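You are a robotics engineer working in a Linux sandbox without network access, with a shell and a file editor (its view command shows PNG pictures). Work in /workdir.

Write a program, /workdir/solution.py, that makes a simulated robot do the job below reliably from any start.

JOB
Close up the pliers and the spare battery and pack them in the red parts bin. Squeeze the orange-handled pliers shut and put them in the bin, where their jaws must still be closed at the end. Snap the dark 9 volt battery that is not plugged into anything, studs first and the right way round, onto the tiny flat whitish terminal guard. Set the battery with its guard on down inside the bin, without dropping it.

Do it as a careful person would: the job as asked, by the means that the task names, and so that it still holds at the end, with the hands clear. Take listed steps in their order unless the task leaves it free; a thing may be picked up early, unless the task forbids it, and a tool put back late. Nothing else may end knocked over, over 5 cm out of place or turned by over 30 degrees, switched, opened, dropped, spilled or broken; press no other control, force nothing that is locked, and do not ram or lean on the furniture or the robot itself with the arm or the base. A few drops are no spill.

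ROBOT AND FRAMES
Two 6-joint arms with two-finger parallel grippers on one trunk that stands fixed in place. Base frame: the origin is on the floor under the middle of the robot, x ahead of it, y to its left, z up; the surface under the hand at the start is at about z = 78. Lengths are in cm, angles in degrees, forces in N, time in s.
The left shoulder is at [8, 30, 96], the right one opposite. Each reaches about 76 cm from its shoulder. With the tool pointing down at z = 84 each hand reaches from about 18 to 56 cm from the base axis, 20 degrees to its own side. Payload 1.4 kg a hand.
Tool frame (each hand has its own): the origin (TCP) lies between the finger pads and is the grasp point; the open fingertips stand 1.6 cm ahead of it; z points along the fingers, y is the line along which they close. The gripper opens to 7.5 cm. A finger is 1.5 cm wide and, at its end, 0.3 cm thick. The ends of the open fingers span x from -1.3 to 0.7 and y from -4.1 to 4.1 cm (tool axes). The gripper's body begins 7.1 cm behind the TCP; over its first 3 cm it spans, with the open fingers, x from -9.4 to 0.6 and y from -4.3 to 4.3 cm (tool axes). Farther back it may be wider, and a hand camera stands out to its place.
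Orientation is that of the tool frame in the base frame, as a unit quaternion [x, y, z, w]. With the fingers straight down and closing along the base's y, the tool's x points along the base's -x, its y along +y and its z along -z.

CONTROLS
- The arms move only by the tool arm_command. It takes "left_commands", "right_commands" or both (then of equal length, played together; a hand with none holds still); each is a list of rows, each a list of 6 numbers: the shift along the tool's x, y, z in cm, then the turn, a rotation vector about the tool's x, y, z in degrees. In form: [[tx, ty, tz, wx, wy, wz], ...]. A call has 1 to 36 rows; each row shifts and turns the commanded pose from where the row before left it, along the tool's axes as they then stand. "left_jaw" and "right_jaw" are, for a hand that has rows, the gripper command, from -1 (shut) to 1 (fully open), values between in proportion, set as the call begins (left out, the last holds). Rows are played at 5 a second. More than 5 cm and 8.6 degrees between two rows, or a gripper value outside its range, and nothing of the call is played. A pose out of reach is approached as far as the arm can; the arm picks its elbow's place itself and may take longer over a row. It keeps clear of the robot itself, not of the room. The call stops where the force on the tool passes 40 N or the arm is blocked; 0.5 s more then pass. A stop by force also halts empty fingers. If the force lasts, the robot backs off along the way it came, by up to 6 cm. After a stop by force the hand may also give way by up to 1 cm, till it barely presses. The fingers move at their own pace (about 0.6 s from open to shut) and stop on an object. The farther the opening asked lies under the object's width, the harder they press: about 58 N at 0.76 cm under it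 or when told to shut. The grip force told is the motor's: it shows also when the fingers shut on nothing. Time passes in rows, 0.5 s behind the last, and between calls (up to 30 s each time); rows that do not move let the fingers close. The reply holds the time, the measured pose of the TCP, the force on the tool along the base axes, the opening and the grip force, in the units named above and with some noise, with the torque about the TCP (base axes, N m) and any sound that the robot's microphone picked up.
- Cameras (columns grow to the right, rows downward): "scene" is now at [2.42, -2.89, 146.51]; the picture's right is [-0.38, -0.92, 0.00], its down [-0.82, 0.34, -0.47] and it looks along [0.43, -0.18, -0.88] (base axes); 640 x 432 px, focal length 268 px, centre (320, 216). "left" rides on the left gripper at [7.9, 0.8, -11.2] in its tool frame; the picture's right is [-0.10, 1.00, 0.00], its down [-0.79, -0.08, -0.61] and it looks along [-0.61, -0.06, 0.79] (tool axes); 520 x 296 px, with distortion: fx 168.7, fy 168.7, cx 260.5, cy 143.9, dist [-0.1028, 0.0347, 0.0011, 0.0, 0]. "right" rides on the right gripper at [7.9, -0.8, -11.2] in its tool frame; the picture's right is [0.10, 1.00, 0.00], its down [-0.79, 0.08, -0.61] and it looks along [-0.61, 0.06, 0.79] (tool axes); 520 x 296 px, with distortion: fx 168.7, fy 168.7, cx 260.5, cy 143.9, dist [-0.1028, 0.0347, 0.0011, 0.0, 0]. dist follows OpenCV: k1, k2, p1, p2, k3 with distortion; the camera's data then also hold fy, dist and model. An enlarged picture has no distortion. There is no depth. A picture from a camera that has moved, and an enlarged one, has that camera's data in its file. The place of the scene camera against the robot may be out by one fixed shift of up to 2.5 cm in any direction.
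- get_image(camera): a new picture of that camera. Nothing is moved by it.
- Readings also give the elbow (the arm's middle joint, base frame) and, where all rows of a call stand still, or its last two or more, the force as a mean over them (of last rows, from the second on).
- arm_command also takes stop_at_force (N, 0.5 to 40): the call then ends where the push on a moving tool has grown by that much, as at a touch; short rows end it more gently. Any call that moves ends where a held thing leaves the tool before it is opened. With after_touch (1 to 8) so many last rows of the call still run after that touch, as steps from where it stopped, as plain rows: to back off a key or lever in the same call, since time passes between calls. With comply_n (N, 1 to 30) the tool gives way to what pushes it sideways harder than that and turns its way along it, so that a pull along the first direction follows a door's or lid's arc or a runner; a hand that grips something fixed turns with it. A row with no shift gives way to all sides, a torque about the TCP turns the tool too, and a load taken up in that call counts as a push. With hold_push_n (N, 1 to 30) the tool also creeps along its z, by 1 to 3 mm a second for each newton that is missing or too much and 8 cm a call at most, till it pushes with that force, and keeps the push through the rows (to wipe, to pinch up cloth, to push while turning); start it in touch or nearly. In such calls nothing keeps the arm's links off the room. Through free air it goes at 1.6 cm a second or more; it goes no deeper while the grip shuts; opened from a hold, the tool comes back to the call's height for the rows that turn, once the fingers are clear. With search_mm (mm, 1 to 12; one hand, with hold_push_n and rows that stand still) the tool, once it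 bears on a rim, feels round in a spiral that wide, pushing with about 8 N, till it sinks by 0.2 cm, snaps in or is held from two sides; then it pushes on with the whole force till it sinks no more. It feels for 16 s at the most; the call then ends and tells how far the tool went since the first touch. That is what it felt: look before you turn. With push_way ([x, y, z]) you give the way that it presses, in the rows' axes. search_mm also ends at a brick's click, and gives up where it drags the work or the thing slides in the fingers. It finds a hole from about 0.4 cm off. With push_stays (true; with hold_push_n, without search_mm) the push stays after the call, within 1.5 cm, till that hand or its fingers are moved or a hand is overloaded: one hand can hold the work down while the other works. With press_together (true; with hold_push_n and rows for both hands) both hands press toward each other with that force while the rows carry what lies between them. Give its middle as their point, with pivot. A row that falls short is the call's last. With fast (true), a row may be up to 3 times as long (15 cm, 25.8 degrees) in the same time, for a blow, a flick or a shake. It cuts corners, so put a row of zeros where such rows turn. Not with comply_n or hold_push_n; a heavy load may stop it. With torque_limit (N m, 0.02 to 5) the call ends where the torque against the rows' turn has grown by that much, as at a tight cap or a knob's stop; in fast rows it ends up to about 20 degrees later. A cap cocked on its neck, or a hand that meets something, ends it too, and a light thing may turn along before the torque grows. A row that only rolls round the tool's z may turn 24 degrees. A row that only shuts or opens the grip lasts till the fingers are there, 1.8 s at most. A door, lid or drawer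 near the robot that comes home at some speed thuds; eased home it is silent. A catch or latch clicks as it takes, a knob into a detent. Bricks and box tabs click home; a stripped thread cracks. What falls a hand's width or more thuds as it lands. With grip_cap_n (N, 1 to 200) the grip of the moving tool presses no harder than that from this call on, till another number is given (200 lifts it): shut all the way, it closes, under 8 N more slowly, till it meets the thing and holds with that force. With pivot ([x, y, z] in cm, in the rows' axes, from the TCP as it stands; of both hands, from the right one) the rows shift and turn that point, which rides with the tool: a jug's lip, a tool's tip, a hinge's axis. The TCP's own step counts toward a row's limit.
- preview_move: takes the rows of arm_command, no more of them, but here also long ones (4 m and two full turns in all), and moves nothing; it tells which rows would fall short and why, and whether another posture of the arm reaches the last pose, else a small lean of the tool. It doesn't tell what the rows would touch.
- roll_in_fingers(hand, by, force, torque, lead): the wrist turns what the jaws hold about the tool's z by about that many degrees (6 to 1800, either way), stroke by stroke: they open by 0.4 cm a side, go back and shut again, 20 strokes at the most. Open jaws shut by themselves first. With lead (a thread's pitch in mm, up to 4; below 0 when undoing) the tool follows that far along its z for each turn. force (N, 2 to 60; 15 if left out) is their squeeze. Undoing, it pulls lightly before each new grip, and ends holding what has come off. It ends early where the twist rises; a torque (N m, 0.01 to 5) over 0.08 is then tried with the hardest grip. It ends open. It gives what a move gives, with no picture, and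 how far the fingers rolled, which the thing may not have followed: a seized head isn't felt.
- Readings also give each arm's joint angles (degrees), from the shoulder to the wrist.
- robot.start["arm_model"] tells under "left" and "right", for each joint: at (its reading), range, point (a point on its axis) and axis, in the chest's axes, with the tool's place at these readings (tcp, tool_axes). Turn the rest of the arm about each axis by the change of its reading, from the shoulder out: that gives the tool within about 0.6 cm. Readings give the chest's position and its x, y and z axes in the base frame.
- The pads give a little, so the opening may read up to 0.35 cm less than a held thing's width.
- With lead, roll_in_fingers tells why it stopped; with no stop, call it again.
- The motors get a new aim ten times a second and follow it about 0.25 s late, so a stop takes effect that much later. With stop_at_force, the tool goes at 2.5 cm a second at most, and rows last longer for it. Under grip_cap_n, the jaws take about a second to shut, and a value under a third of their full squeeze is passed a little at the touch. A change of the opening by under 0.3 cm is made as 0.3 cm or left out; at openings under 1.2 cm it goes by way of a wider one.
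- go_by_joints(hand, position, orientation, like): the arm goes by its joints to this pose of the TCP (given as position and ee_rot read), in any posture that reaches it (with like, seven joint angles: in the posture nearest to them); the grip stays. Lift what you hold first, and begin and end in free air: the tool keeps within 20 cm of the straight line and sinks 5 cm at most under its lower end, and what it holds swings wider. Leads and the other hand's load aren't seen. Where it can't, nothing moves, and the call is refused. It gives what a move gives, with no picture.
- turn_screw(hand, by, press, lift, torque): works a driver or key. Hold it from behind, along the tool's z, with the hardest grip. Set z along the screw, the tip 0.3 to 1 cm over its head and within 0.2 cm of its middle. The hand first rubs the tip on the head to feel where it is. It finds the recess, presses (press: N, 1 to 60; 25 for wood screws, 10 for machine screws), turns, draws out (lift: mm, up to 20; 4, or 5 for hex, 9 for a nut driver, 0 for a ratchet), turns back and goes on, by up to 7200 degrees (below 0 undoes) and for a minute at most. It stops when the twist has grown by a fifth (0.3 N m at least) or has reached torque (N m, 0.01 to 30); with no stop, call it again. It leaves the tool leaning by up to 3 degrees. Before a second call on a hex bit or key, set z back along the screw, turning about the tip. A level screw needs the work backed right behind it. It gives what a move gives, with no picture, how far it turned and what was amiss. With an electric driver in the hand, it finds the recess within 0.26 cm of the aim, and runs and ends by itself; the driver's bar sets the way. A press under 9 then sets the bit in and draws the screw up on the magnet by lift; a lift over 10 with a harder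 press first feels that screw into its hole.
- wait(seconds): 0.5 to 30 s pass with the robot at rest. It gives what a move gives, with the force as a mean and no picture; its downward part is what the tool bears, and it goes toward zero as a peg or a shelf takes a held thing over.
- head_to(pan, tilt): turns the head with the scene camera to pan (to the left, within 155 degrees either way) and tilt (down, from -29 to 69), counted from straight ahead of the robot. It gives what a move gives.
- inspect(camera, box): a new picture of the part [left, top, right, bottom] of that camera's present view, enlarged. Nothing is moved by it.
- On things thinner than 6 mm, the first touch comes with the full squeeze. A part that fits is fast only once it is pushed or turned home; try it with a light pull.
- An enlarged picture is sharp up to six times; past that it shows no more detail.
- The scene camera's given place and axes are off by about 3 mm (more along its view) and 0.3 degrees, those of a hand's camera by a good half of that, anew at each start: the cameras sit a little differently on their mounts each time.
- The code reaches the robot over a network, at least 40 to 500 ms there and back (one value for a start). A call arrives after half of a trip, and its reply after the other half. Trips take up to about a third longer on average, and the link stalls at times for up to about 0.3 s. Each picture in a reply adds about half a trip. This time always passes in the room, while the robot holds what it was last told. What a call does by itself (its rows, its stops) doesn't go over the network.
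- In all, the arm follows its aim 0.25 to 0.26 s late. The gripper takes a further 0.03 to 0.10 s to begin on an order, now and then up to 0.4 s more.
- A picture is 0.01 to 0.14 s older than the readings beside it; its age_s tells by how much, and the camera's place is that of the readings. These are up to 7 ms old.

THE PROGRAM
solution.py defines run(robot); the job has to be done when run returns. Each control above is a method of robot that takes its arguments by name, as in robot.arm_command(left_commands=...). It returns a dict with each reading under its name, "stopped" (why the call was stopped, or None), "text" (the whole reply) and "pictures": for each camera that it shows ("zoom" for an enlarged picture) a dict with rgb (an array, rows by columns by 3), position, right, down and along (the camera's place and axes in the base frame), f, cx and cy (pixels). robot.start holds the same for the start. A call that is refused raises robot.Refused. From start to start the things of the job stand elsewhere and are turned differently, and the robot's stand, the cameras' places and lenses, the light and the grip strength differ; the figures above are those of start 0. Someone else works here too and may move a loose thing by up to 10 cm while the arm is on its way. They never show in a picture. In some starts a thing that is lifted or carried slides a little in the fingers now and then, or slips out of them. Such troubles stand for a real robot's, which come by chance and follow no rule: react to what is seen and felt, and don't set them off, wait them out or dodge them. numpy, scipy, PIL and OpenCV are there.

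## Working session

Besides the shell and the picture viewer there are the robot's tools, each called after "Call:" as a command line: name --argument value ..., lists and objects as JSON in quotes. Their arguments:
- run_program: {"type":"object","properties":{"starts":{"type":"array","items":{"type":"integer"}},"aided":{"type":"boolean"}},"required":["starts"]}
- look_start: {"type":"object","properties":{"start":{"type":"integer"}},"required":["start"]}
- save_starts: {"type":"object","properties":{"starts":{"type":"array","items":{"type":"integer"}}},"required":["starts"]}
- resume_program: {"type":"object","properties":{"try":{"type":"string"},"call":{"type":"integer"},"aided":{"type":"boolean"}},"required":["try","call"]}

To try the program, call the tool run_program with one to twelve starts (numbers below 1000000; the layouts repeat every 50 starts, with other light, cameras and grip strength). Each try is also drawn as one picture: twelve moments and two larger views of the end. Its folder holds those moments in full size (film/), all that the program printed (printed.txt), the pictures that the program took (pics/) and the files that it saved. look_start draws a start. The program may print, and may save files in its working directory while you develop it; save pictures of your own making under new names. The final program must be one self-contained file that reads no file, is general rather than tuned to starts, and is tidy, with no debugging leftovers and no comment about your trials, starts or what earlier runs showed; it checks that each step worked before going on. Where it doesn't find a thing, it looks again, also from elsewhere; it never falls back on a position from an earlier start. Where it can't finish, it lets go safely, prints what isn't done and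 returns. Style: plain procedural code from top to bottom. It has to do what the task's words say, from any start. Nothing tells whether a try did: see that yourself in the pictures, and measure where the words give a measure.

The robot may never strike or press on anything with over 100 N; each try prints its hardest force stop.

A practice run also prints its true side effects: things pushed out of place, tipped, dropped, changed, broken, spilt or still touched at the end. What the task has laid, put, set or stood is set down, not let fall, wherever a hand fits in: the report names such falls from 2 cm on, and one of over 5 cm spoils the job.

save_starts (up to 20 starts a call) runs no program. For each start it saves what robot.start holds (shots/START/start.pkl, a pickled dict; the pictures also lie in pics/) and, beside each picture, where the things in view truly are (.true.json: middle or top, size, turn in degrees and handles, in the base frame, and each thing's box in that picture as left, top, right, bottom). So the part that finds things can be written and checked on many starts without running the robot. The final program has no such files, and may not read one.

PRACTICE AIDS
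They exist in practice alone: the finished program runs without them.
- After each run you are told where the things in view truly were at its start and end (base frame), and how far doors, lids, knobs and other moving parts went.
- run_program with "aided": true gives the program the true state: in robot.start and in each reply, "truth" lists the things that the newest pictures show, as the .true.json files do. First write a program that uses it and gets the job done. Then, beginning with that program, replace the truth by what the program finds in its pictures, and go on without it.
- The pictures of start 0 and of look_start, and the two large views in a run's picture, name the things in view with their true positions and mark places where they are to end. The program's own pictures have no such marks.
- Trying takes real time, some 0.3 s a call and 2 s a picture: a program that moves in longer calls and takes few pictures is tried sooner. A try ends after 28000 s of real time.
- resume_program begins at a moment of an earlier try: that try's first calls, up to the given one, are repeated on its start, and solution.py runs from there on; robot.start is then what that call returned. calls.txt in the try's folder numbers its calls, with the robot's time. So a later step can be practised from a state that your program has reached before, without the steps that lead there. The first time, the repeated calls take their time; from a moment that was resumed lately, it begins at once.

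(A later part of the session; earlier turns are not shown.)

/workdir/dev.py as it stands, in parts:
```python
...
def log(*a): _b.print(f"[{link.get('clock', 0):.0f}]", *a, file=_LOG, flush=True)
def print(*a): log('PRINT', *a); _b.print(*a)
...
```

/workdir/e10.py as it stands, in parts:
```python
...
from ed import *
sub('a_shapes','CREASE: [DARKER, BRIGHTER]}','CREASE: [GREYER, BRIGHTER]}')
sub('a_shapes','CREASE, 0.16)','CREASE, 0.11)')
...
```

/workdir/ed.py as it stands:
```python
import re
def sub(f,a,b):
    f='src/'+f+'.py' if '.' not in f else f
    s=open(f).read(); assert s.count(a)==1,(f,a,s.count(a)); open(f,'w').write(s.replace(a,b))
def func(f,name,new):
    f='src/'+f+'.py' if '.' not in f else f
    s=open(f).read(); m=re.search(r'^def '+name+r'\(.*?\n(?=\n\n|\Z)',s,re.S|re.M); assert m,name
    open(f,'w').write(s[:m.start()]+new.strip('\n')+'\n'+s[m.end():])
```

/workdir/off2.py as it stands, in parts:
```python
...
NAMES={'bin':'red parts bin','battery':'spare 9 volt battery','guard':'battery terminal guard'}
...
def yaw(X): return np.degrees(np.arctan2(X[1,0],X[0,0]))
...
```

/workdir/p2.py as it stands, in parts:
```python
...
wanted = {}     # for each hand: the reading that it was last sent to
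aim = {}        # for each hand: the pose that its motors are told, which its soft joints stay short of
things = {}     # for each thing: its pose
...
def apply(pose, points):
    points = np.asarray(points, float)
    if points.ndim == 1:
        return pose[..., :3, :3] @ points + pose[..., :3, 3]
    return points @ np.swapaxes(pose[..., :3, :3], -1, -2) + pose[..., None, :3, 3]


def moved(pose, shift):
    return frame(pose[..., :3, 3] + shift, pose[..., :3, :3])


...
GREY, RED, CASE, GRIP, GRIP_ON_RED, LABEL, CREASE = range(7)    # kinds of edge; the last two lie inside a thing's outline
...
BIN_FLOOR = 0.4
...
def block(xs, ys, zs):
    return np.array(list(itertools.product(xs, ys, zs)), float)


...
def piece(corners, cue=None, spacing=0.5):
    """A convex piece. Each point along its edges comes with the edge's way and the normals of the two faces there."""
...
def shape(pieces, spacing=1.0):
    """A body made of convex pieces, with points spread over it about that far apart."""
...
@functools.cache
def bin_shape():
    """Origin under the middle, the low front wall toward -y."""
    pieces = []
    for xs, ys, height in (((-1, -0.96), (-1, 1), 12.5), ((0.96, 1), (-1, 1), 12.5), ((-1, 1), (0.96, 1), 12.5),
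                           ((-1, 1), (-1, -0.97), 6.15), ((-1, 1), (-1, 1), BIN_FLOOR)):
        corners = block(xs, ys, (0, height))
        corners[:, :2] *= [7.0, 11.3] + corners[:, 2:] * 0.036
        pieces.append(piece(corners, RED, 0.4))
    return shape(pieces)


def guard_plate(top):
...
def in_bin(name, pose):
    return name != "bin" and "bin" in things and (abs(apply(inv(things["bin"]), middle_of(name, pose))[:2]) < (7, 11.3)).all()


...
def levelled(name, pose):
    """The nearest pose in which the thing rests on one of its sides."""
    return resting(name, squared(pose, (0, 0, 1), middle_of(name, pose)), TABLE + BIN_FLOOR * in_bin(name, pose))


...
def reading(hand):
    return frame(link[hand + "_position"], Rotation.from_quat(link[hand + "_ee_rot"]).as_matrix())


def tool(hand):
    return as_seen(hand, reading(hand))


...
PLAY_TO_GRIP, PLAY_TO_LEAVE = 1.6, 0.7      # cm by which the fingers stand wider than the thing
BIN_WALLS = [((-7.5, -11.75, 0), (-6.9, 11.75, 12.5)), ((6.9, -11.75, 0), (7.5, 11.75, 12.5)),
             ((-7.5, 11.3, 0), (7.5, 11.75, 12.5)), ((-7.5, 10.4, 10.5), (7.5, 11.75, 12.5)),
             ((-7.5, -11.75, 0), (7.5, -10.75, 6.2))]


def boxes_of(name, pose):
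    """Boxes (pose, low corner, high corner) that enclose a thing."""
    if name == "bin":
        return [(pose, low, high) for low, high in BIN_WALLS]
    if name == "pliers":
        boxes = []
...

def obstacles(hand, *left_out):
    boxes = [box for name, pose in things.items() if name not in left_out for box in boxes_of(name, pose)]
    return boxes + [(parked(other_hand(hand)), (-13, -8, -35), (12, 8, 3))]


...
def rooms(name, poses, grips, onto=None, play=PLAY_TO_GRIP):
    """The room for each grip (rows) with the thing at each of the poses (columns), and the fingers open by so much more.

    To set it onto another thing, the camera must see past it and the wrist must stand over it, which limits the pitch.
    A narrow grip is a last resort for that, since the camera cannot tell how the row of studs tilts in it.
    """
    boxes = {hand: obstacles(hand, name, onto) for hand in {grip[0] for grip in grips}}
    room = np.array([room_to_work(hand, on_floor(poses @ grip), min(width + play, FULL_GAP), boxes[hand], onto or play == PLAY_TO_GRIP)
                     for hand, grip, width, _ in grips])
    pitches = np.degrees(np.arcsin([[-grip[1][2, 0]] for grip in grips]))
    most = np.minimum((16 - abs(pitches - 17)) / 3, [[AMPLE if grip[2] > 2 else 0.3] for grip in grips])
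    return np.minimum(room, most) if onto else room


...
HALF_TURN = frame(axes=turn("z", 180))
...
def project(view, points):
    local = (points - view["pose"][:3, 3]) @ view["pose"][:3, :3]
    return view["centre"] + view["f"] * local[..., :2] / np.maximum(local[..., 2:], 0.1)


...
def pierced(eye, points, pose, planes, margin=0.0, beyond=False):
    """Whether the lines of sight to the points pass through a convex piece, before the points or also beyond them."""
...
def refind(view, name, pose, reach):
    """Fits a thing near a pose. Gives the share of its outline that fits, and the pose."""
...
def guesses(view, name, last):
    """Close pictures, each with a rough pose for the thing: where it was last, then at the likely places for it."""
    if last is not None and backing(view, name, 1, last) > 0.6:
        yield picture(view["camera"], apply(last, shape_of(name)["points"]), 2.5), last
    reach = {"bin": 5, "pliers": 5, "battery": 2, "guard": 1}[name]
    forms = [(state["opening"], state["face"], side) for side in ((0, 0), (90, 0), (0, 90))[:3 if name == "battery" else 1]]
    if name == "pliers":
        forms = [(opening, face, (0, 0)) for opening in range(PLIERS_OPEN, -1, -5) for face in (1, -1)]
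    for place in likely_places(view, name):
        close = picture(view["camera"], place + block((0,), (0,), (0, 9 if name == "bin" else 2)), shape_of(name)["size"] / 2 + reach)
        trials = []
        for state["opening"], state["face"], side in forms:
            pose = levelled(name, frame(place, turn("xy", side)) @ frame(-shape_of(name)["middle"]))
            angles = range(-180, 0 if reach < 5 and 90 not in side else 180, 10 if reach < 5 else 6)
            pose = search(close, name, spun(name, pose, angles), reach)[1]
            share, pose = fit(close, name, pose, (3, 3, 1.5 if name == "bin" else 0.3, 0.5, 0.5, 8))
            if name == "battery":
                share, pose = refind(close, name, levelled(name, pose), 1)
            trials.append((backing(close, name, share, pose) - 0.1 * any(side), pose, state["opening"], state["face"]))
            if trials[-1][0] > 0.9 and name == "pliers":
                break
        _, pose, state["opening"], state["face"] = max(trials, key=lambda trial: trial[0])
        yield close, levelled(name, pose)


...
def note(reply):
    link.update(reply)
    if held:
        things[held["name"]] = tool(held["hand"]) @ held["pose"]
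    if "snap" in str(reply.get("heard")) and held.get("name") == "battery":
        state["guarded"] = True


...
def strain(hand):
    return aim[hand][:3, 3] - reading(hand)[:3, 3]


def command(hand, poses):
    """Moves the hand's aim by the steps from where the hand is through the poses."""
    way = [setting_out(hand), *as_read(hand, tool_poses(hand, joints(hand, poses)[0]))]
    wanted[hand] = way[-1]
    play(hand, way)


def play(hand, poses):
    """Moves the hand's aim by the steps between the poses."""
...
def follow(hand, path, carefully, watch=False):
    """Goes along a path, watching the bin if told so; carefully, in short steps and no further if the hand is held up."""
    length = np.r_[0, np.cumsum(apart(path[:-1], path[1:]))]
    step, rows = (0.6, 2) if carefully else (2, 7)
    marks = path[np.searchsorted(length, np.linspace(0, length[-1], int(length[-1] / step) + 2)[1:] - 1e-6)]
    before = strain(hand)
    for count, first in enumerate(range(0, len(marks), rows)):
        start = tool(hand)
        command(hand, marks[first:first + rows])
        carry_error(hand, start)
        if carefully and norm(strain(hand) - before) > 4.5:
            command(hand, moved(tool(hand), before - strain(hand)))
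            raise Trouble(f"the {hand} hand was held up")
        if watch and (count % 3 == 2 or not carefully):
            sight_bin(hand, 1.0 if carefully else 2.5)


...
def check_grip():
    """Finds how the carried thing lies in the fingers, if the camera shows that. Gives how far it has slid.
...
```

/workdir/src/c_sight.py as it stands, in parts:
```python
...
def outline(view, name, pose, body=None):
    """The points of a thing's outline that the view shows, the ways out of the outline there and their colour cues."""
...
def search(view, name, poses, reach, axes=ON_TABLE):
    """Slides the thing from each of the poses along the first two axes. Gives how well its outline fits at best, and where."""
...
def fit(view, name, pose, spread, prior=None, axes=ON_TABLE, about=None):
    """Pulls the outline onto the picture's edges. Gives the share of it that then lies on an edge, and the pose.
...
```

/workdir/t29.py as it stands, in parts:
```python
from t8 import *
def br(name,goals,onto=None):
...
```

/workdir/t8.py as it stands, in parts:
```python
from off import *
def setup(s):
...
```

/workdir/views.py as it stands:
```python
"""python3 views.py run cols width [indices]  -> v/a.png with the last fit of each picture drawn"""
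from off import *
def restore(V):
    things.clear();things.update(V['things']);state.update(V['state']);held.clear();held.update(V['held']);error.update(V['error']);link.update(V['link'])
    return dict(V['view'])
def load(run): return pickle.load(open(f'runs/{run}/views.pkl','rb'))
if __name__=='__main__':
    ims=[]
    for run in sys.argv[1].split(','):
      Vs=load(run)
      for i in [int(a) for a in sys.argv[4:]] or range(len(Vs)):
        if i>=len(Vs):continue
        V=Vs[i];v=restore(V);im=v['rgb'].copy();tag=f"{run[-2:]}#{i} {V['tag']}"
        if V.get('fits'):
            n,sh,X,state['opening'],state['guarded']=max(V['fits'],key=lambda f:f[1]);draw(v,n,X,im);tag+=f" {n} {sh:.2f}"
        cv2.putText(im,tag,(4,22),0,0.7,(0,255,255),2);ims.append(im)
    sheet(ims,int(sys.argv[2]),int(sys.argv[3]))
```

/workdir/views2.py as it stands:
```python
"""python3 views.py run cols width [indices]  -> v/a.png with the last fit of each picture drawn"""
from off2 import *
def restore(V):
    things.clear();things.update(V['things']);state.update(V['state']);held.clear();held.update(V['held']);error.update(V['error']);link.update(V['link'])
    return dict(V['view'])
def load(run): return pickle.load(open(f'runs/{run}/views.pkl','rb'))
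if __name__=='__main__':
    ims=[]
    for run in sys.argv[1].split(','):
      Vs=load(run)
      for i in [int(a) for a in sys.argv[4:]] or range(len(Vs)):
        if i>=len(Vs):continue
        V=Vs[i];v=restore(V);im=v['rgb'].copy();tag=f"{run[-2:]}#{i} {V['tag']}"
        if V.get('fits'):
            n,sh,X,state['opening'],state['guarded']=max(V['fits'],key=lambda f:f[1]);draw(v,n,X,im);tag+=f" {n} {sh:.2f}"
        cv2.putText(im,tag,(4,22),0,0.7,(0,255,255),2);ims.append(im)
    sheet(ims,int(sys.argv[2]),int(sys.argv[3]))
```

View /workdir/v/a.png

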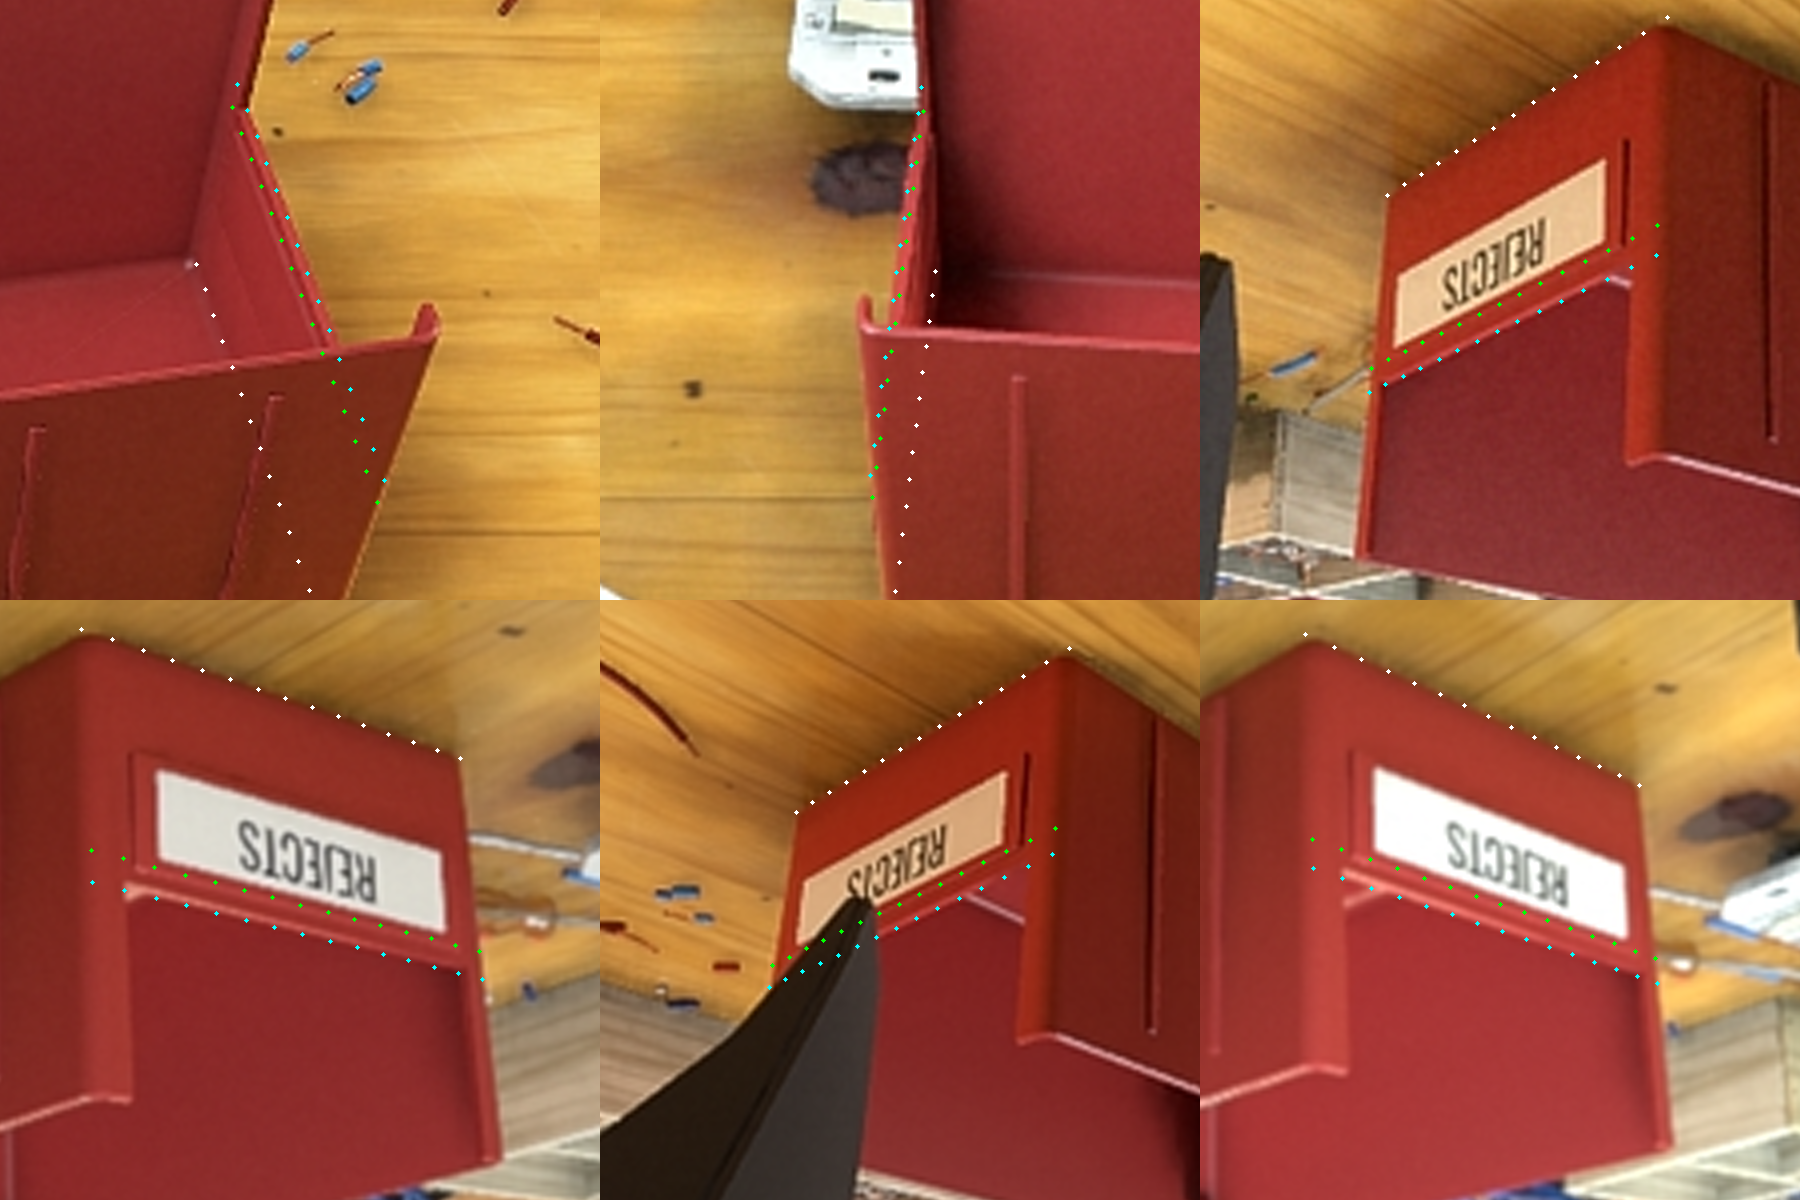

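```bash
cd /workdir && cat /tmp/plan_base.txt | wc -l; cat > e2.py <<'EOF'
import sys; sys.path.insert(0,'/workdir')
from ed import *
func('a_shapes','bin_shape','''
def bin_shape():
    """Origin under the middle, the low front wall toward -y. The pieces: back, sides, front, floor and two front posts."""
    pieces = []
    for xs, ys, height in (((-1, 1), (0.96, 1), 12.5), ((-1, -0.96), (-1, 1), 12.5), ((0.96, 1), (-1, 1), 12.5), ((-1, 1), (-1, -0.97), 6.8),
                           ((-1, 1), (-1, 1), BIN_FLOOR), ((-1, -0.83), (-1, -0.97), 12.5), ((0.83, 1), (-1, -0.97), 12.5)):
        corners = block(xs, ys, (0, height))
        corners[:, :2] *= [7.0, 11.3] + corners[:, 2:] * 0.036
        pieces.append(piece(corners, RED, 0.4))
    return shape(pieces)
''')
func('c_sight','walled','''
def front_found(view, pose):
    """The bin's pose, turned if need be so that its front, where the table shows over the low wall, lies toward -y."""
    ends = block(np.linspace(-5.5, 5.5, 12), (-11.55, 11.55), np.linspace(7.5, 12, 10))
    for place, part in itertools.product((pose, pose @ HALF_TURN), bin_shape()["pieces"][1:]):
        ends = ends[~pierced(view["pose"][:3, 3], apply(pose, ends), place, part["planes"], 0.15, beyond=True)]
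    pixels = np.clip(project(view, apply(pose, ends)), 0, np.array(view["rgb"].shape[1::-1]) - 1).astype(int)
    red, green, _ = view["rgb"][pixels[:, 1], pixels[:, 0]].T
    return pose if ends[:, 1] @ np.where(red > 2.1 * green, 1, -1) >= 0 else pose @ HALF_TURN
''')
sub('c_sight','''        yield close, levelled(name, pose)
''','''        yield close, levelled(name, front_found(close, pose) if name == "bin" else pose)
''')
sub('b_plan','''BIN_WALLS = [((-7.5, -11.75, 0), (-6.9, 11.75, 12.5)), ((6.9, -11.75, 0), (7.5, 11.75, 12.5)),
             ((-7.5, 11.3, 0), (7.5, 11.75, 12.5)), ((-7.5, 10.4, 10.5), (7.5, 11.75, 12.5)),
             ((-7.5, -11.75, 0), (7.5, -10.75, 6.2))]


def boxes_of(name, pose):
    """Boxes (pose, low corner, high corner) that enclose a thing."""
    if name == "bin":
        return [(pose, low, high) for low, high in BIN_WALLS]
''','''BIN_WALLS = np.array([      # the low corner, the high corner and the way out
    ((-7.5, -11.75, 0), (-6.9, 11.75, 12.5), (-1, 0, 0)), ((6.9, -11.75, 0), (7.5, 11.75, 12.5), (1, 0, 0)),
    ((-7.5, 11.3, 0), (7.5, 11.75, 12.5), (0, 1, 0)), ((-7.5, 10.4, 10.5), (7.5, 11.75, 12.5), (0, 0, 0)),
    ((-7.5, -11.75, 0), (7.5, -10.75, 6.9), (0, -1, 0)),
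    ((-7.5, -11.75, 0), (-6.1, -11.1, 12.5), (0, 0, 0)), ((6.1, -11.75, 0), (7.5, -11.1, 12.5), (0, 0, 0))])


def boxes_of(name, pose, bulk):
    """Boxes (pose, low corner, high corner) that enclose a thing; the bin's walls are bulked outward, or below 0 inward."""
    if name == "bin":
        return [(pose, np.minimum(low, low + bulk * out), np.maximum(high, high + bulk * out)) for low, high, out in BIN_WALLS]
''')
sub('b_plan','''def obstacles(hand, *left_out):
    boxes = [box for name, pose in things.items() if name not in left_out for box in boxes_of(name, pose)]''','''def obstacles(hand, *left_out, bulk=0):
    boxes = [box for name, pose in things.items() if name not in left_out for box in boxes_of(name, pose, bulk)]''')
sub('b_plan','''    To set it onto another thing, the camera''','''    The bin's walls count as thick on their far side, or a slim part of the hand would seem to reach through them.
    To set it onto another thing, the camera''')
sub('b_plan','''    boxes = {hand: obstacles(hand, name, onto) for hand in {grip[0] for grip in grips}}''','''    boxes = {hand: obstacles(hand, name, onto, bulk=3 if in_bin(name, poses[0]) else -3) for hand in {grip[0] for grip in grips}}''')
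sub('d_motion','''    before = strain(hand)
    for count''','''    most = max(4.5, norm(strain(hand)) + 1.5)
    for count''')
sub('d_motion','''        if carefully and norm(strain(hand) - before) > 4.5:
            command(hand, moved(tool(hand), before - strain(hand)))
''','''        if carefully and norm(strain(hand)) > most:
            wanted[hand] = reading(hand)
            play(hand, [aim[hand], wanted[hand]])
''')
EOF
python3 e2.py; cat src/*.py > p2.py; cat > t69.py <<'EOF'
from views2 import *
import glob
np.set_printoptions(precision=2)
for d in sorted(glob.glob('runs/029_start*')+glob.glob('runs/031_start*')+glob.glob('runs/033_start*')+glob.glob('runs/034_start*')):
    Vs=load(d[5:]);line=d[5:]
    for i,V in enumerate(Vs):
        F=V.get('fits',[])
        if not F or F[0][0]!='bin' or V['tag']!='scene': continue
        Y=V['T'][NAMES['bin']]['yaw']
        v=restore(V);X=max(F,key=lambda f:f[1])[2];things.clear()
        if abs((yaw(X)-Y+180)%360-180)>90: X=X@HALF_TURN
        ok=[]
        for P in (X,X@HALF_TURN):
            s,Q=refind(v,'bin',P,2.5);ok.append(abs((yaw(front_found(v,Q))-Y+180)%360-180)<90)
            if P is X: line+=f" {s:.2f} z{Q[2,3]-78:.1f}"
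        line+='' if all(ok) else ' WRONG'
    print(line,flush=True)
EOF
python3 t69.py
```

```text
2
029_start0 0.95 z0.5 0.94 z-0.1 0.93 z-0.1 0.93 z-0.1
029_start1 0.99 z1.1 0.98 z-0.0 0.98 z-0.0 0.99 z-0.0
029_start12 1.00 z0.5 1.00 z-0.0 1.00 z-0.0 1.00 z-0.0 1.00 z-0.0
029_start14 1.00 z0.6 1.00 z-0.0 1.00 z-0.0 1.00 z-0.0
029_start22 0.96 z-0.1 0.95 z-0.0 0.95 z-0.0 0.95 z-0.0
029_start31 0.97 z0.6 0.97 z0.0 0.96 z0.0 0.97 z-0.1 0.96 z0.0
029_start5 0.97 z0.9 0.99 z0.0 0.98 z0.0 0.99 z-0.0
029_start8 1.00 z0.7 0.99 z-0.0 1.00 z-0.0 1.00 z-0.0 0.99 z-0.0 1.00 z-0.0
031_start10 1.00 z0.3 0.99 z0.0 0.99 z-0.0 0.99 z-0.0
031_start11 1.00 z0.8 0.99 z-0.1 0.99 z-0.0 0.99 z-0.0 0.99 z-0.0 0.99 z-0.0 0.99 z-0.0
031_start13 0.93 z-0.1 0.93 z0.0 0.93 z-0.0 0.93 z-0.0 0.93 z-0.0
031_start15 0.94 z0.8 0.97 z0.1 0.97 z-0.0 0.98 z-0.0
031_start16 0.94 z0.3 0.98 z0.0 0.98 z-0.0 0.96 z-0.1 0.96 z-0.1
031_start17 0.97 z0.3 0.99 z0.0 0.98 z-0.0 0.98 z-0.0 0.98 z-0.0 0.98 z-0.0
031_start18 0.96 z-0.0 0.99 z0.0 0.99 z-0.0 0.99 z-0.0
031_start2 0.99 z0.5 0.99 z0.0 0.99 z-0.0 0.99 z-0.0 0.99 z-0.1
031_start3 0.95 z0.5 0.99 z0.0 0.98 z-0.0 0.99 z-0.0
031_start4 0.97 z1.1 0.95 z0.1 0.95 z0.0 0.95 z0.0 0.96 z0.0 0.95 z0.0 0.95 z0.0 0.95 z0.0 0.95 z0.0 0.95 z0.0 0.95 z0.0 0.95 z0.0 0.95 z0.0 0.95 z0.0 0.95 z0.0 0.95 z0.0 0.95 z0.0 0.95 z0.0 0.95 z0.0 0.95 z0.0
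031_start7 0.94 z0.1 0.96 z0.0 0.96 z-0.0 0.96 z-0.0
031_start9 0.95 z0.6 0.98 z0.0 0.98 z-0.0 0.99 z-0.0
033_start19 0.98 z0.2 0.99 z-0.0 0.99 z-0.0 0.99 z-0.0
033_start20 1.00 z0.7 1.00 z-0.0 1.00 z-0.0 1.00 z-0.0 1.00 z-0.0 1.00 z-0.0 1.00 z-0.0
033_start21 0.93 z0.7 0.99 z0.1 0.99 z-0.0 0.99 z-0.0
033_start23 1.00 z0.6 0.99 z0.1 0.99 z-0.0 0.99 z-0.0
033_start24 0.94 z0.0 0.97 z0.0 0.97 z-0.0 0.97 z-0.0
033_start25 1.00 z0.2 1.00 z0.0 1.00 z-0.0 1.00 z-0.0
033_start26 1.00 z0.2 1.00 z0.0 1.00 z-0.0 1.00 z-0.0
033_start27 0.95 z0.5 0.99 z0.1 0.99 z-0.0 0.99 z-0.0
033_start28 1.00 z0.3 1.00 z0.1 1.00 z-0.0 1.00 z-0.0 1.00 z-0.0
033_start4 0.97 z1.1 0.96 z0.1 0.95 z0.0 0.95 z0.0
033_start52 0.99 z0.1 1.00 z0.0 1.00 z-0.0 1.00 z-0.0 1.00 z-0.0
033_start6 0.99 z0.5 0.97 z-0.0 0.98 z-0.0 0.98 z-0.0 0.97 z-0.0
034_start29 0.99 z1.0
034_start30 0.94 z1.1 0.96 z0.0 0.95 z-0.0 0.95 z-0.0 0.95 z-0.0 0.95 z-0.0 0.95 z-0.0 0.94 z-0.0 0.95 z-0.0 0.96 z-0.0 0.95 z-0.0 0.95 z-0.0 0.96 z-0.0 0.95 z-0.0 0.95 z-0.0 0.95 z-0.0 0.96 z-0.0 0.96 z-0.0 0.95 z-0.0 0.95 z-0.0
034_start32 0.93 z0.0 0.93 z0.1 0.93 z-0.0 0.93 z-0.1
034_start33 0.97 z0.8 0.95 z0.1 0.94 z-0.0 0.94 z0.0 0.94 z0.0 0.94 z-0.0 0.94 z0.0
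034_start34 0.92 z0.5 0.93 z0.0 0.93 z-0.0 0.93 z-0.0
034_start35 0.99 z1.5 1.00 z0.1 1.00 z-0.0 1.00 z-0.0
034_start36 0.99 z0.7 0.99 z0.0 0.99 z-0.0 0.99 z-0.0
034_start37 1.00 z-0.3 1.00 z0.0 1.00 z-0.0 1.00 z-0.0 1.00 z-0.0 1.00 z-0.0 1.00 z-0.0 1.00 z-0.0 1.00 z-0.0 1.00 z-0.0 1.00 z-0.0
034_start38 0.97 z1.4 0.99 z0.0 0.99 z-0.0 0.99 z-0.0
034_start39 0.97 z0.5 0.99 z0.0 0.99 z-0.0 0.99 z-0.0
034_start61 0.99 z0.2 0.99 z0.0 1.00 z-0.0 0.99 z-0.0
034_start70 1.00 z0.9 0.99 z0.0 0.99 z-0.0 0.99 z-0.0
```

```bash
cd /workdir && sed 's/from off import/from off2 import/; s/^def bring.*/def bring(*a):pass\ndef _unused(name,goals,left_out=()):/' t8.py > t8b.py && sed 's/from t8 import/from t8b import/' t29.py > t29b.py && (python3 t29b.py 0 40 > /tmp/plan_new.txt 2>&1 &) ; cat > t71.py <<'EOF'
import re,glob,numpy as np
rows=[]
for d in sorted(glob.glob('runs/033_start*')+glob.glob('runs/034_start*')):
    for l in open(d+'/log.txt'):
        m=re.search(r'find -> (battery|pliers|guard) (.*?) share ([\d.]+).*TRUE \[([^\]]*)\]',l)
        if m:
            n,pose,sh,t=m.groups();t=np.array(eval(t))
            if pose=='None': rows.append((n,'none',float(sh),d,t[2]));continue
            p=np.array(pose[1:pose.index(']')].split(),float)
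            if n=='pliers': t=np.array(eval(re.search(r'pivot (\[.*?\])',l).group(1)))
            rows.append((n,'ok' if np.linalg.norm((p-t)[:2])<3.5 else 'FALSE',float(sh),d,t[2]))
for n in ('battery','pliers','guard'):
    for k in ('ok','FALSE','none'):
        R=sorted([r for r in rows if r[0]==n and r[1]==k],key=lambda r:r[2])
        print(n,k,len(R),' '.join(f"{r[2]:.2f}({r[3][-2:]},{r[4]})" for r in (R[:22] if k=='ok' else R[-22:])))
EOF
python3 t71.py; cat /tmp/plan_base.txt
```

```text
battery ok 71 0.30(61,81.1) 0.45(34,81.1) 0.60(38,81.1) 0.61(33,81.1) 0.66(35,81.1) 0.71(52,81.1) 0.74(37,81.1) 0.74(39,81.1) 0.75(20,80.7) 0.77(26,81.1) 0.80(25,81.1) 0.81(24,81.1) 0.81(t4,80.3) 0.82(23,80.3) 0.83(19,81.1) 0.83(28,80.3) 0.83(28,80.3) 0.84(t4,81.1) 0.84(30,80.3) 0.84(35,80.3) 0.85(t4,80.3) 0.85(52,80.3)
battery FALSE 26 0.37(30,81.1) 0.37(30,81.1) 0.37(30,81.1) 0.37(30,81.1) 0.37(30,81.1) 0.37(30,81.1) 0.39(30,81.1) 0.40(37,81.1) 0.40(37,81.1) 0.40(37,81.1) 0.40(37,81.1) 0.41(37,81.1) 0.43(37,81.1) 0.47(30,81.1) 0.48(30,81.1) 0.61(33,81.1) 0.61(33,81.1) 0.61(33,81.1) 0.62(21,81.1) 0.64(30,81.1) 0.65(36,81.1) 0.80(20,81.1)
battery none 50 0.32(39,81.1) 0.33(28,81.1) 0.34(30,81.1) 0.34(30,81.1) 0.35(26,81.1) 0.37(t4,81.1) 0.37(30,81.1) 0.38(37,81.1) 0.38(37,81.1) 0.39(30,81.1) 0.40(30,81.1) 0.46(33,81.1) 0.47(30,81.1) 0.48(70,81.1) 0.50(20,81.1) 0.51(30,81.1) 0.53(33,81.1) 0.55(30,81.1) 0.55(37,81.1) 0.55(37,81.1) 0.56(35,81.1) 0.66(30,81.1)
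pliers ok 96 0.34(t4,79.3) 0.39(30,79.3) 0.42(21,79.3) 0.42(24,79.3) 0.48(30,79.3) 0.53(52,79.3) 0.53(30,79.3) 0.53(33,79.3) 0.53(35,79.3) 0.54(30,79.3) 0.57(33,79.3) 0.58(33,79.3) 0.58(36,79.3) 0.60(52,79.3) 0.60(30,79.3) 0.60(30,79.3) 0.61(38,79.3) 0.62(30,79.3) 0.63(30,79.3) 0.68(30,79.3) 0.69(26,79.3) 0.69(30,79.3)
pliers FALSE 0 
pliers none 117 0.74(33,79.3) 0.74(61,79.3) 0.77(33,79.3) 0.78(25,79.3) 0.78(28,79.3) 0.78(33,79.3) 0.78(33,79.3) 0.78(61,79.3) 0.80(24,79.3) 0.80(52,79.3) 0.81(21,79.3) 0.81(52,79.3) 0.82(19,79.3) 0.83(19,79.3) 0.83(35,79.3) 0.84(35,79.3) 0.85(34,79.3) 0.87(23,79.3) 0.90(23,79.3) 0.95(32,79.3) 0.96(33,79.3) 1.00(32,79.3)
guard ok 49 0.99(19,78.3) 1.00(19,78.3) 1.00(20,78.3) 1.00(20,78.3) 1.00(21,78.3) 1.00(21,78.3) 1.00(23,78.3) 1.00(23,78.3) 1.00(24,78.3) 1.00(24,78.3) 1.00(25,78.3) 1.00(25,78.3) 1.00(26,78.3) 1.00(26,78.3) 1.00(27,78.3) 1.00(27,78.3) 1.00(28,78.3) 1.00(28,78.3) 1.00(28,78.3) 1.00(t4,78.3) 1.00(t4,78.3) 1.00(52,78.3)
guard FALSE 0 
guard none 0 
0 P r w6.5 p10 3.0/0.9/0.3 t2 |S l w2.6 p10 3.0/3.0/6.0 |B r w2.6 p20 2.5/1.4/0.9 t9 17s
1 P l w6.5 p30 3.0/0.8/0.8 t14 |G l w3.0 p10 3.0/3.0/6.0 |S l w2.6 p10 3.0/3.0/6.0 |B l w1.7 p50 3.0/1.3/1.6 t5 23s
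2 P r w6.5 p0 2.8/0.6/0.1 t9 |S l w2.6 p10 3.0/3.0/6.0 |B l w1.7 p10 3.0/3.0/6.0 >r w1.7 p10 3.0/1.5/1.2 t5 25s
3 P r w6.5 p30 3.0/0.9/0.3 t14 |G l w2.0 p50 1.4/1.4/6.0 |S l w2.6 p20 2.2/3.0/6.0 |B r w2.6 p20 3.0/0.9/0.9 t6 38s
4 P r w6.5 p10 3.0/0.9/0.3 t15 |G l w2.0 p40 2.4/3.0/6.0 |S l w2.6 p20 2.2/3.0/6.0 |B r w1.7 p20 3.0/1.4/1.4 t5 20s
```

```bash
cd /workdir && cat > t72.py <<'EOF'
from views2 import *
import glob
np.set_printoptions(precision=1)
NM={'pliers':'orange combination pliers','battery':'spare 9 volt battery'}
out=[]
for d in sorted(glob.glob('runs/029_start*')+glob.glob('runs/031_start*')+glob.glob('runs/033_start*')+glob.glob('runs/034_start*')):
    Vs=load(d[5:]);k=0
    for i,V in enumerate(Vs):
        F=V.get('fits',[]);H=V['held']
        if not(H and F and V['tag']==H['hand'] and all(f[0]==H['name'] for f in F) and H['name']=='battery'):continue
        v=restore(V);n=H['name'];note({});hand=H['hand'];k+=1
        axes,middle=tool(hand)[:3,[0,2,1]],tool(hand)[:3,3]
        s0,X0=fit(v,n,things[n],(0.3,0.3,0.2,1,1,1),axes=axes,about=middle)
        T=V['T'][NM[n]];dt=np.degrees(np.arccos(X0[2,2]))-T['tilt']
        if s0<0.78 or abs(dt)>5:
            n0=len(outline(v,n,X0)[0]);p.picture_of=lambda *a:v;sl=p.check_grip();X=things[n]
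            s1=fit(v,n,X,(0.1,0.1,0.1,0.3,0.3,0.3),axes=axes,about=middle)[0]
            print(f"{d[5:]}#{i} s0 {s0:.2f} n0 {n0} dtilt {dt:.0f} | slid {sl:.1f} s1 {s1:.2f} n1 {len(outline(v,n,X)[0])} dtilt {np.degrees(np.arccos(X[2,2]))-T['tilt']:.0f} (true {T['tilt']}) gap {H['gap']}",flush=True)
            out.append((d[5:],i,V))
pickle.dump(out,open('grips.pkl','wb'))
EOF
python3 t72.py
```

```text
029_start0#41 s0 0.72 n0 121 dtilt -3 | slid 0.2 s1 0.72 n1 121 dtilt -3 (true 83) gap 2.53
029_start0#70 s0 0.00 n0 21 dtilt 0 | slid 0.0 s1 0.00 n1 21 dtilt 0 (true 8) gap 2.53
029_start1#69 s0 0.00 n0 21 dtilt -0 | slid 0.0 s1 0.00 n1 21 dtilt -0 (true 11) gap 2.54
029_start12#76 s0 0.00 n0 21 dtilt -1 | slid 0.0 s1 0.00 n1 21 dtilt -1 (true 8) gap 2.53
029_start14#83 s0 0.00 n0 0 dtilt 0 | slid 0.0 s1 0.00 n1 0 dtilt 0 (true 6) gap 2.52
029_start22#82 s0 0.74 n0 151 dtilt 1 | slid 0.1 s1 0.74 n1 151 dtilt 1 (true 2) gap 2.53
029_start22#87 s0 0.00 n0 21 dtilt -1 | slid 0.0 s1 0.00 n1 21 dtilt -1 (true 4) gap 2.53
029_start31#100 s0 0.00 n0 21 dtilt -1 | slid 0.0 s1 0.00 n1 21 dtilt -1 (true 10) gap 2.53
029_start31#105 s0 0.00 n0 21 dtilt -2 | slid 0.0 s1 0.00 n1 21 dtilt -2 (true 12) gap 2.53
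029_start5#74 s0 0.00 n0 22 dtilt -1 | slid 0.0 s1 0.00 n1 22 dtilt -1 (true 9) gap 2.52
029_start8#48 s0 0.71 n0 116 dtilt 1 | slid 0.1 s1 0.72 n1 116 dtilt 1 (true 66) gap 2.52
029_start8#70 s0 0.00 n0 22 dtilt -2 | slid 0.0 s1 0.00 n1 22 dtilt -2 (true 8) gap 2.52
029_start8#79 s0 0.00 n0 0 dtilt -1 | slid 0.0 s1 0.00 n1 0 dtilt -1 (true 10) gap 2.52
031_start10#88 s0 0.00 n0 21 dtilt -2 | slid 0.0 s1 0.00 n1 21 dtilt -2 (true 4) gap 2.53
031_start11#160 s0 0.00 n0 21 dtilt -1 | slid 0.0 s1 0.00 n1 21 dtilt -1 (true 8) gap 2.52
031_start11#168 s0 0.00 n0 0 dtilt -2 | slid 0.0 s1 0.00 n1 0 dtilt -2 (true 8) gap 2.52
031_start13#96 s0 0.00 n0 21 dtilt -4 | slid 0.0 s1 0.00 n1 21 dtilt -4 (true 8) gap 2.52
031_start15#100 s0 0.37 n0 97 dtilt 2 | slid 0.0 s1 0.34 n1 100 dtilt 1 (true 4) gap 1.63
031_start15#104 s0 0.73 n0 158 dtilt -8 | slid 0.8 s1 0.98 n1 144 dtilt -2 (true 19) gap 1.63
031_start15#107 s0 0.76 n0 130 dtilt -10 | slid 0.6 s1 0.97 n1 143 dtilt -6 (true 21) gap 1.63
031_start16#121 s0 0.53 n0 102 dtilt -1 | slid 0.6 s1 0.77 n1 109 dtilt 2 (true 5) gap 2.52
031_start16#126 s0 0.00 n0 21 dtilt -1 | slid 0.0 s1 0.00 n1 21 dtilt -1 (true 8) gap 2.52
031_start17#102 s0 0.00 n0 12 dtilt -2 | slid 0.0 s1 0.00 n1 12 dtilt -2 (true 5) gap 1.62
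031_start18#83 s0 0.00 n0 21 dtilt -1 | slid 0.0 s1 0.00 n1 21 dtilt -1 (true 2) gap 2.54
031_start2#236 s0 0.00 n0 11 dtilt 2 | slid 0.0 s1 0.00 n1 11 dtilt 2 (true 2) gap 1.63
031_start3#91 s0 0.00 n0 21 dtilt -1 | slid 0.0 s1 0.00 n1 21 dtilt -1 (true 9) gap 2.54
031_start7#65 s0 0.00 n0 21 dtilt -1 | slid 0.0 s1 0.00 n1 21 dtilt -1 (true 3) gap 2.53
031_start9#72 s0 0.54 n0 140 dtilt -1 | slid 0.2 s1 0.64 n1 146 dtilt -1 (true 2) gap 1.62
031_start9#76 s0 0.00 n0 12 dtilt -1 | slid 0.0 s1 0.00 n1 12 dtilt -1 (true 6) gap 1.62
033_start19#74 s0 0.00 n0 20 dtilt 1 | slid 0.0 s1 0.00 n1 20 dtilt 1 (true 1) gap 2.52
033_start20#118 s0 0.00 n0 21 dtilt -2 | slid 0.0 s1 0.00 n1 21 dtilt -2 (true 6) gap 2.52
033_start23#120 s0 0.00 n0 11 dtilt -1 | slid 0.0 s1 0.00 n1 11 dtilt -1 (true 12) gap 1.63
033_start23#124 s0 0.00 n0 11 dtilt -1 | slid 0.0 s1 0.00 n1 11 dtilt -1 (true 13) gap 1.63
033_start24#96 s0 0.77 n0 145 dtilt 0 | slid 0.1 s1 0.76 n1 145 dtilt 0 (true 9) gap 1.63
033_start25#72 s0 0.00 n0 21 dtilt -0 | slid 0.0 s1 0.00 n1 21 dtilt -0 (true 8) gap 2.52
033_start26#75 s0 0.00 n0 21 dtilt -2 | slid 0.0 s1 0.00 n1 21 dtilt -2 (true 7) gap 2.52
033_start27#83 s0 0.00 n0 0 dtilt 1 | slid 0.0 s1 0.00 n1 0 dtilt 1 (true 7) gap 2.52
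033_start28#112 s0 0.00 n0 11 dtilt -1 | slid 0.0 s1 0.00 n1 11 dtilt -1 (true 6) gap 1.62
033_start28#115 s0 0.00 n0 0 dtilt 1 | slid 0.0 s1 0.00 n1 0 dtilt 1 (true 7) gap 1.62
033_start4#87 s0 0.00 n0 21 dtilt -1 | slid 0.0 s1 0.00 n1 21 dtilt -1 (true 11) gap 2.53
033_start52#85 s0 0.00 n0 21 dtilt 1 | slid 0.0 s1 0.00 n1 21 dtilt 1 (true 10) gap 2.51
033_start6#64 s0 0.71 n0 111 dtilt -3 | slid 0.2 s1 0.83 n1 108 dtilt -2 (true 5) gap 2.52
034_start30#88 s0 0.00 n0 10 dtilt 0 | slid 0.0 s1 0.00 n1 10 dtilt 0 (true 7) gap 1.62
034_start32#94 s0 0.55 n0 127 dtilt 0 | slid 3.1 s1 0.97 n1 75 dtilt 33 (true 6) gap 2.52
034_start32#99 s0 0.92 n0 76 dtilt -20 | slid 0.0 s1 0.92 n1 76 dtilt -20 (true 30) gap 2.52
034_start32#103 s0 0.95 n0 76 dtilt -31 | slid 0.1 s1 0.95 n1 76 dtilt -31 (true 38) gap 2.52
034_start33#77 s0 0.00 n0 11 dtilt 0 | slid 0.0 s1 0.00 n1 11 dtilt 0 (true 5) gap 1.65
034_start34#77 s0 0.00 n0 21 dtilt -1 | slid 0.0 s1 0.00 n1 21 dtilt -1 (true 4) gap 2.52
034_start35#93 s0 0.00 n0 20 dtilt -1 | slid 0.0 s1 0.00 n1 20 dtilt -1 (true 8) gap 1.62
034_start35#98 s0 0.00 n0 11 dtilt -1 | slid 0.0 s1 0.00 n1 11 dtilt -1 (true 9) gap 1.62
034_start36#84 s0 0.00 n0 11 dtilt -1 | slid 0.0 s1 0.00 n1 11 dtilt -1 (true 3) gap 1.62
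034_start37#119 s0 0.00 n0 12 dtilt 1 | slid 0.0 s1 0.00 n1 12 dtilt 1 (true 2) gap 1.62
034_start37#123 s0 0.00 n0 0 dtilt -1 | slid 0.0 s1 0.00 n1 0 dtilt -1 (true 2) gap 1.62
034_start38#96 s0 0.00 n0 21 dtilt -1 | slid 0.0 s1 0.00 n1 21 dtilt -1 (true 3) gap 2.52
034_start38#101 s0 0.00 n0 21 dtilt -1 | slid 0.0 s1 0.00 n1 21 dtilt -1 (true 4) gap 2.52
034_start39#80 s0 0.00 n0 11 dtilt -0 | slid 0.0 s1 0.00 n1 11 dtilt -0 (true 3) gap 1.63
034_start61#144 s0 0.56 n0 174 dtilt 2 | slid 0.4 s1 0.72 n1 120 dtilt 6 (true 10) gap 2.51
034_start70#67 s0 0.00 n0 21 dtilt 1 | slid 0.0 s1 0.00 n1 21 dtilt 1 (true 5) gap 2.53
```

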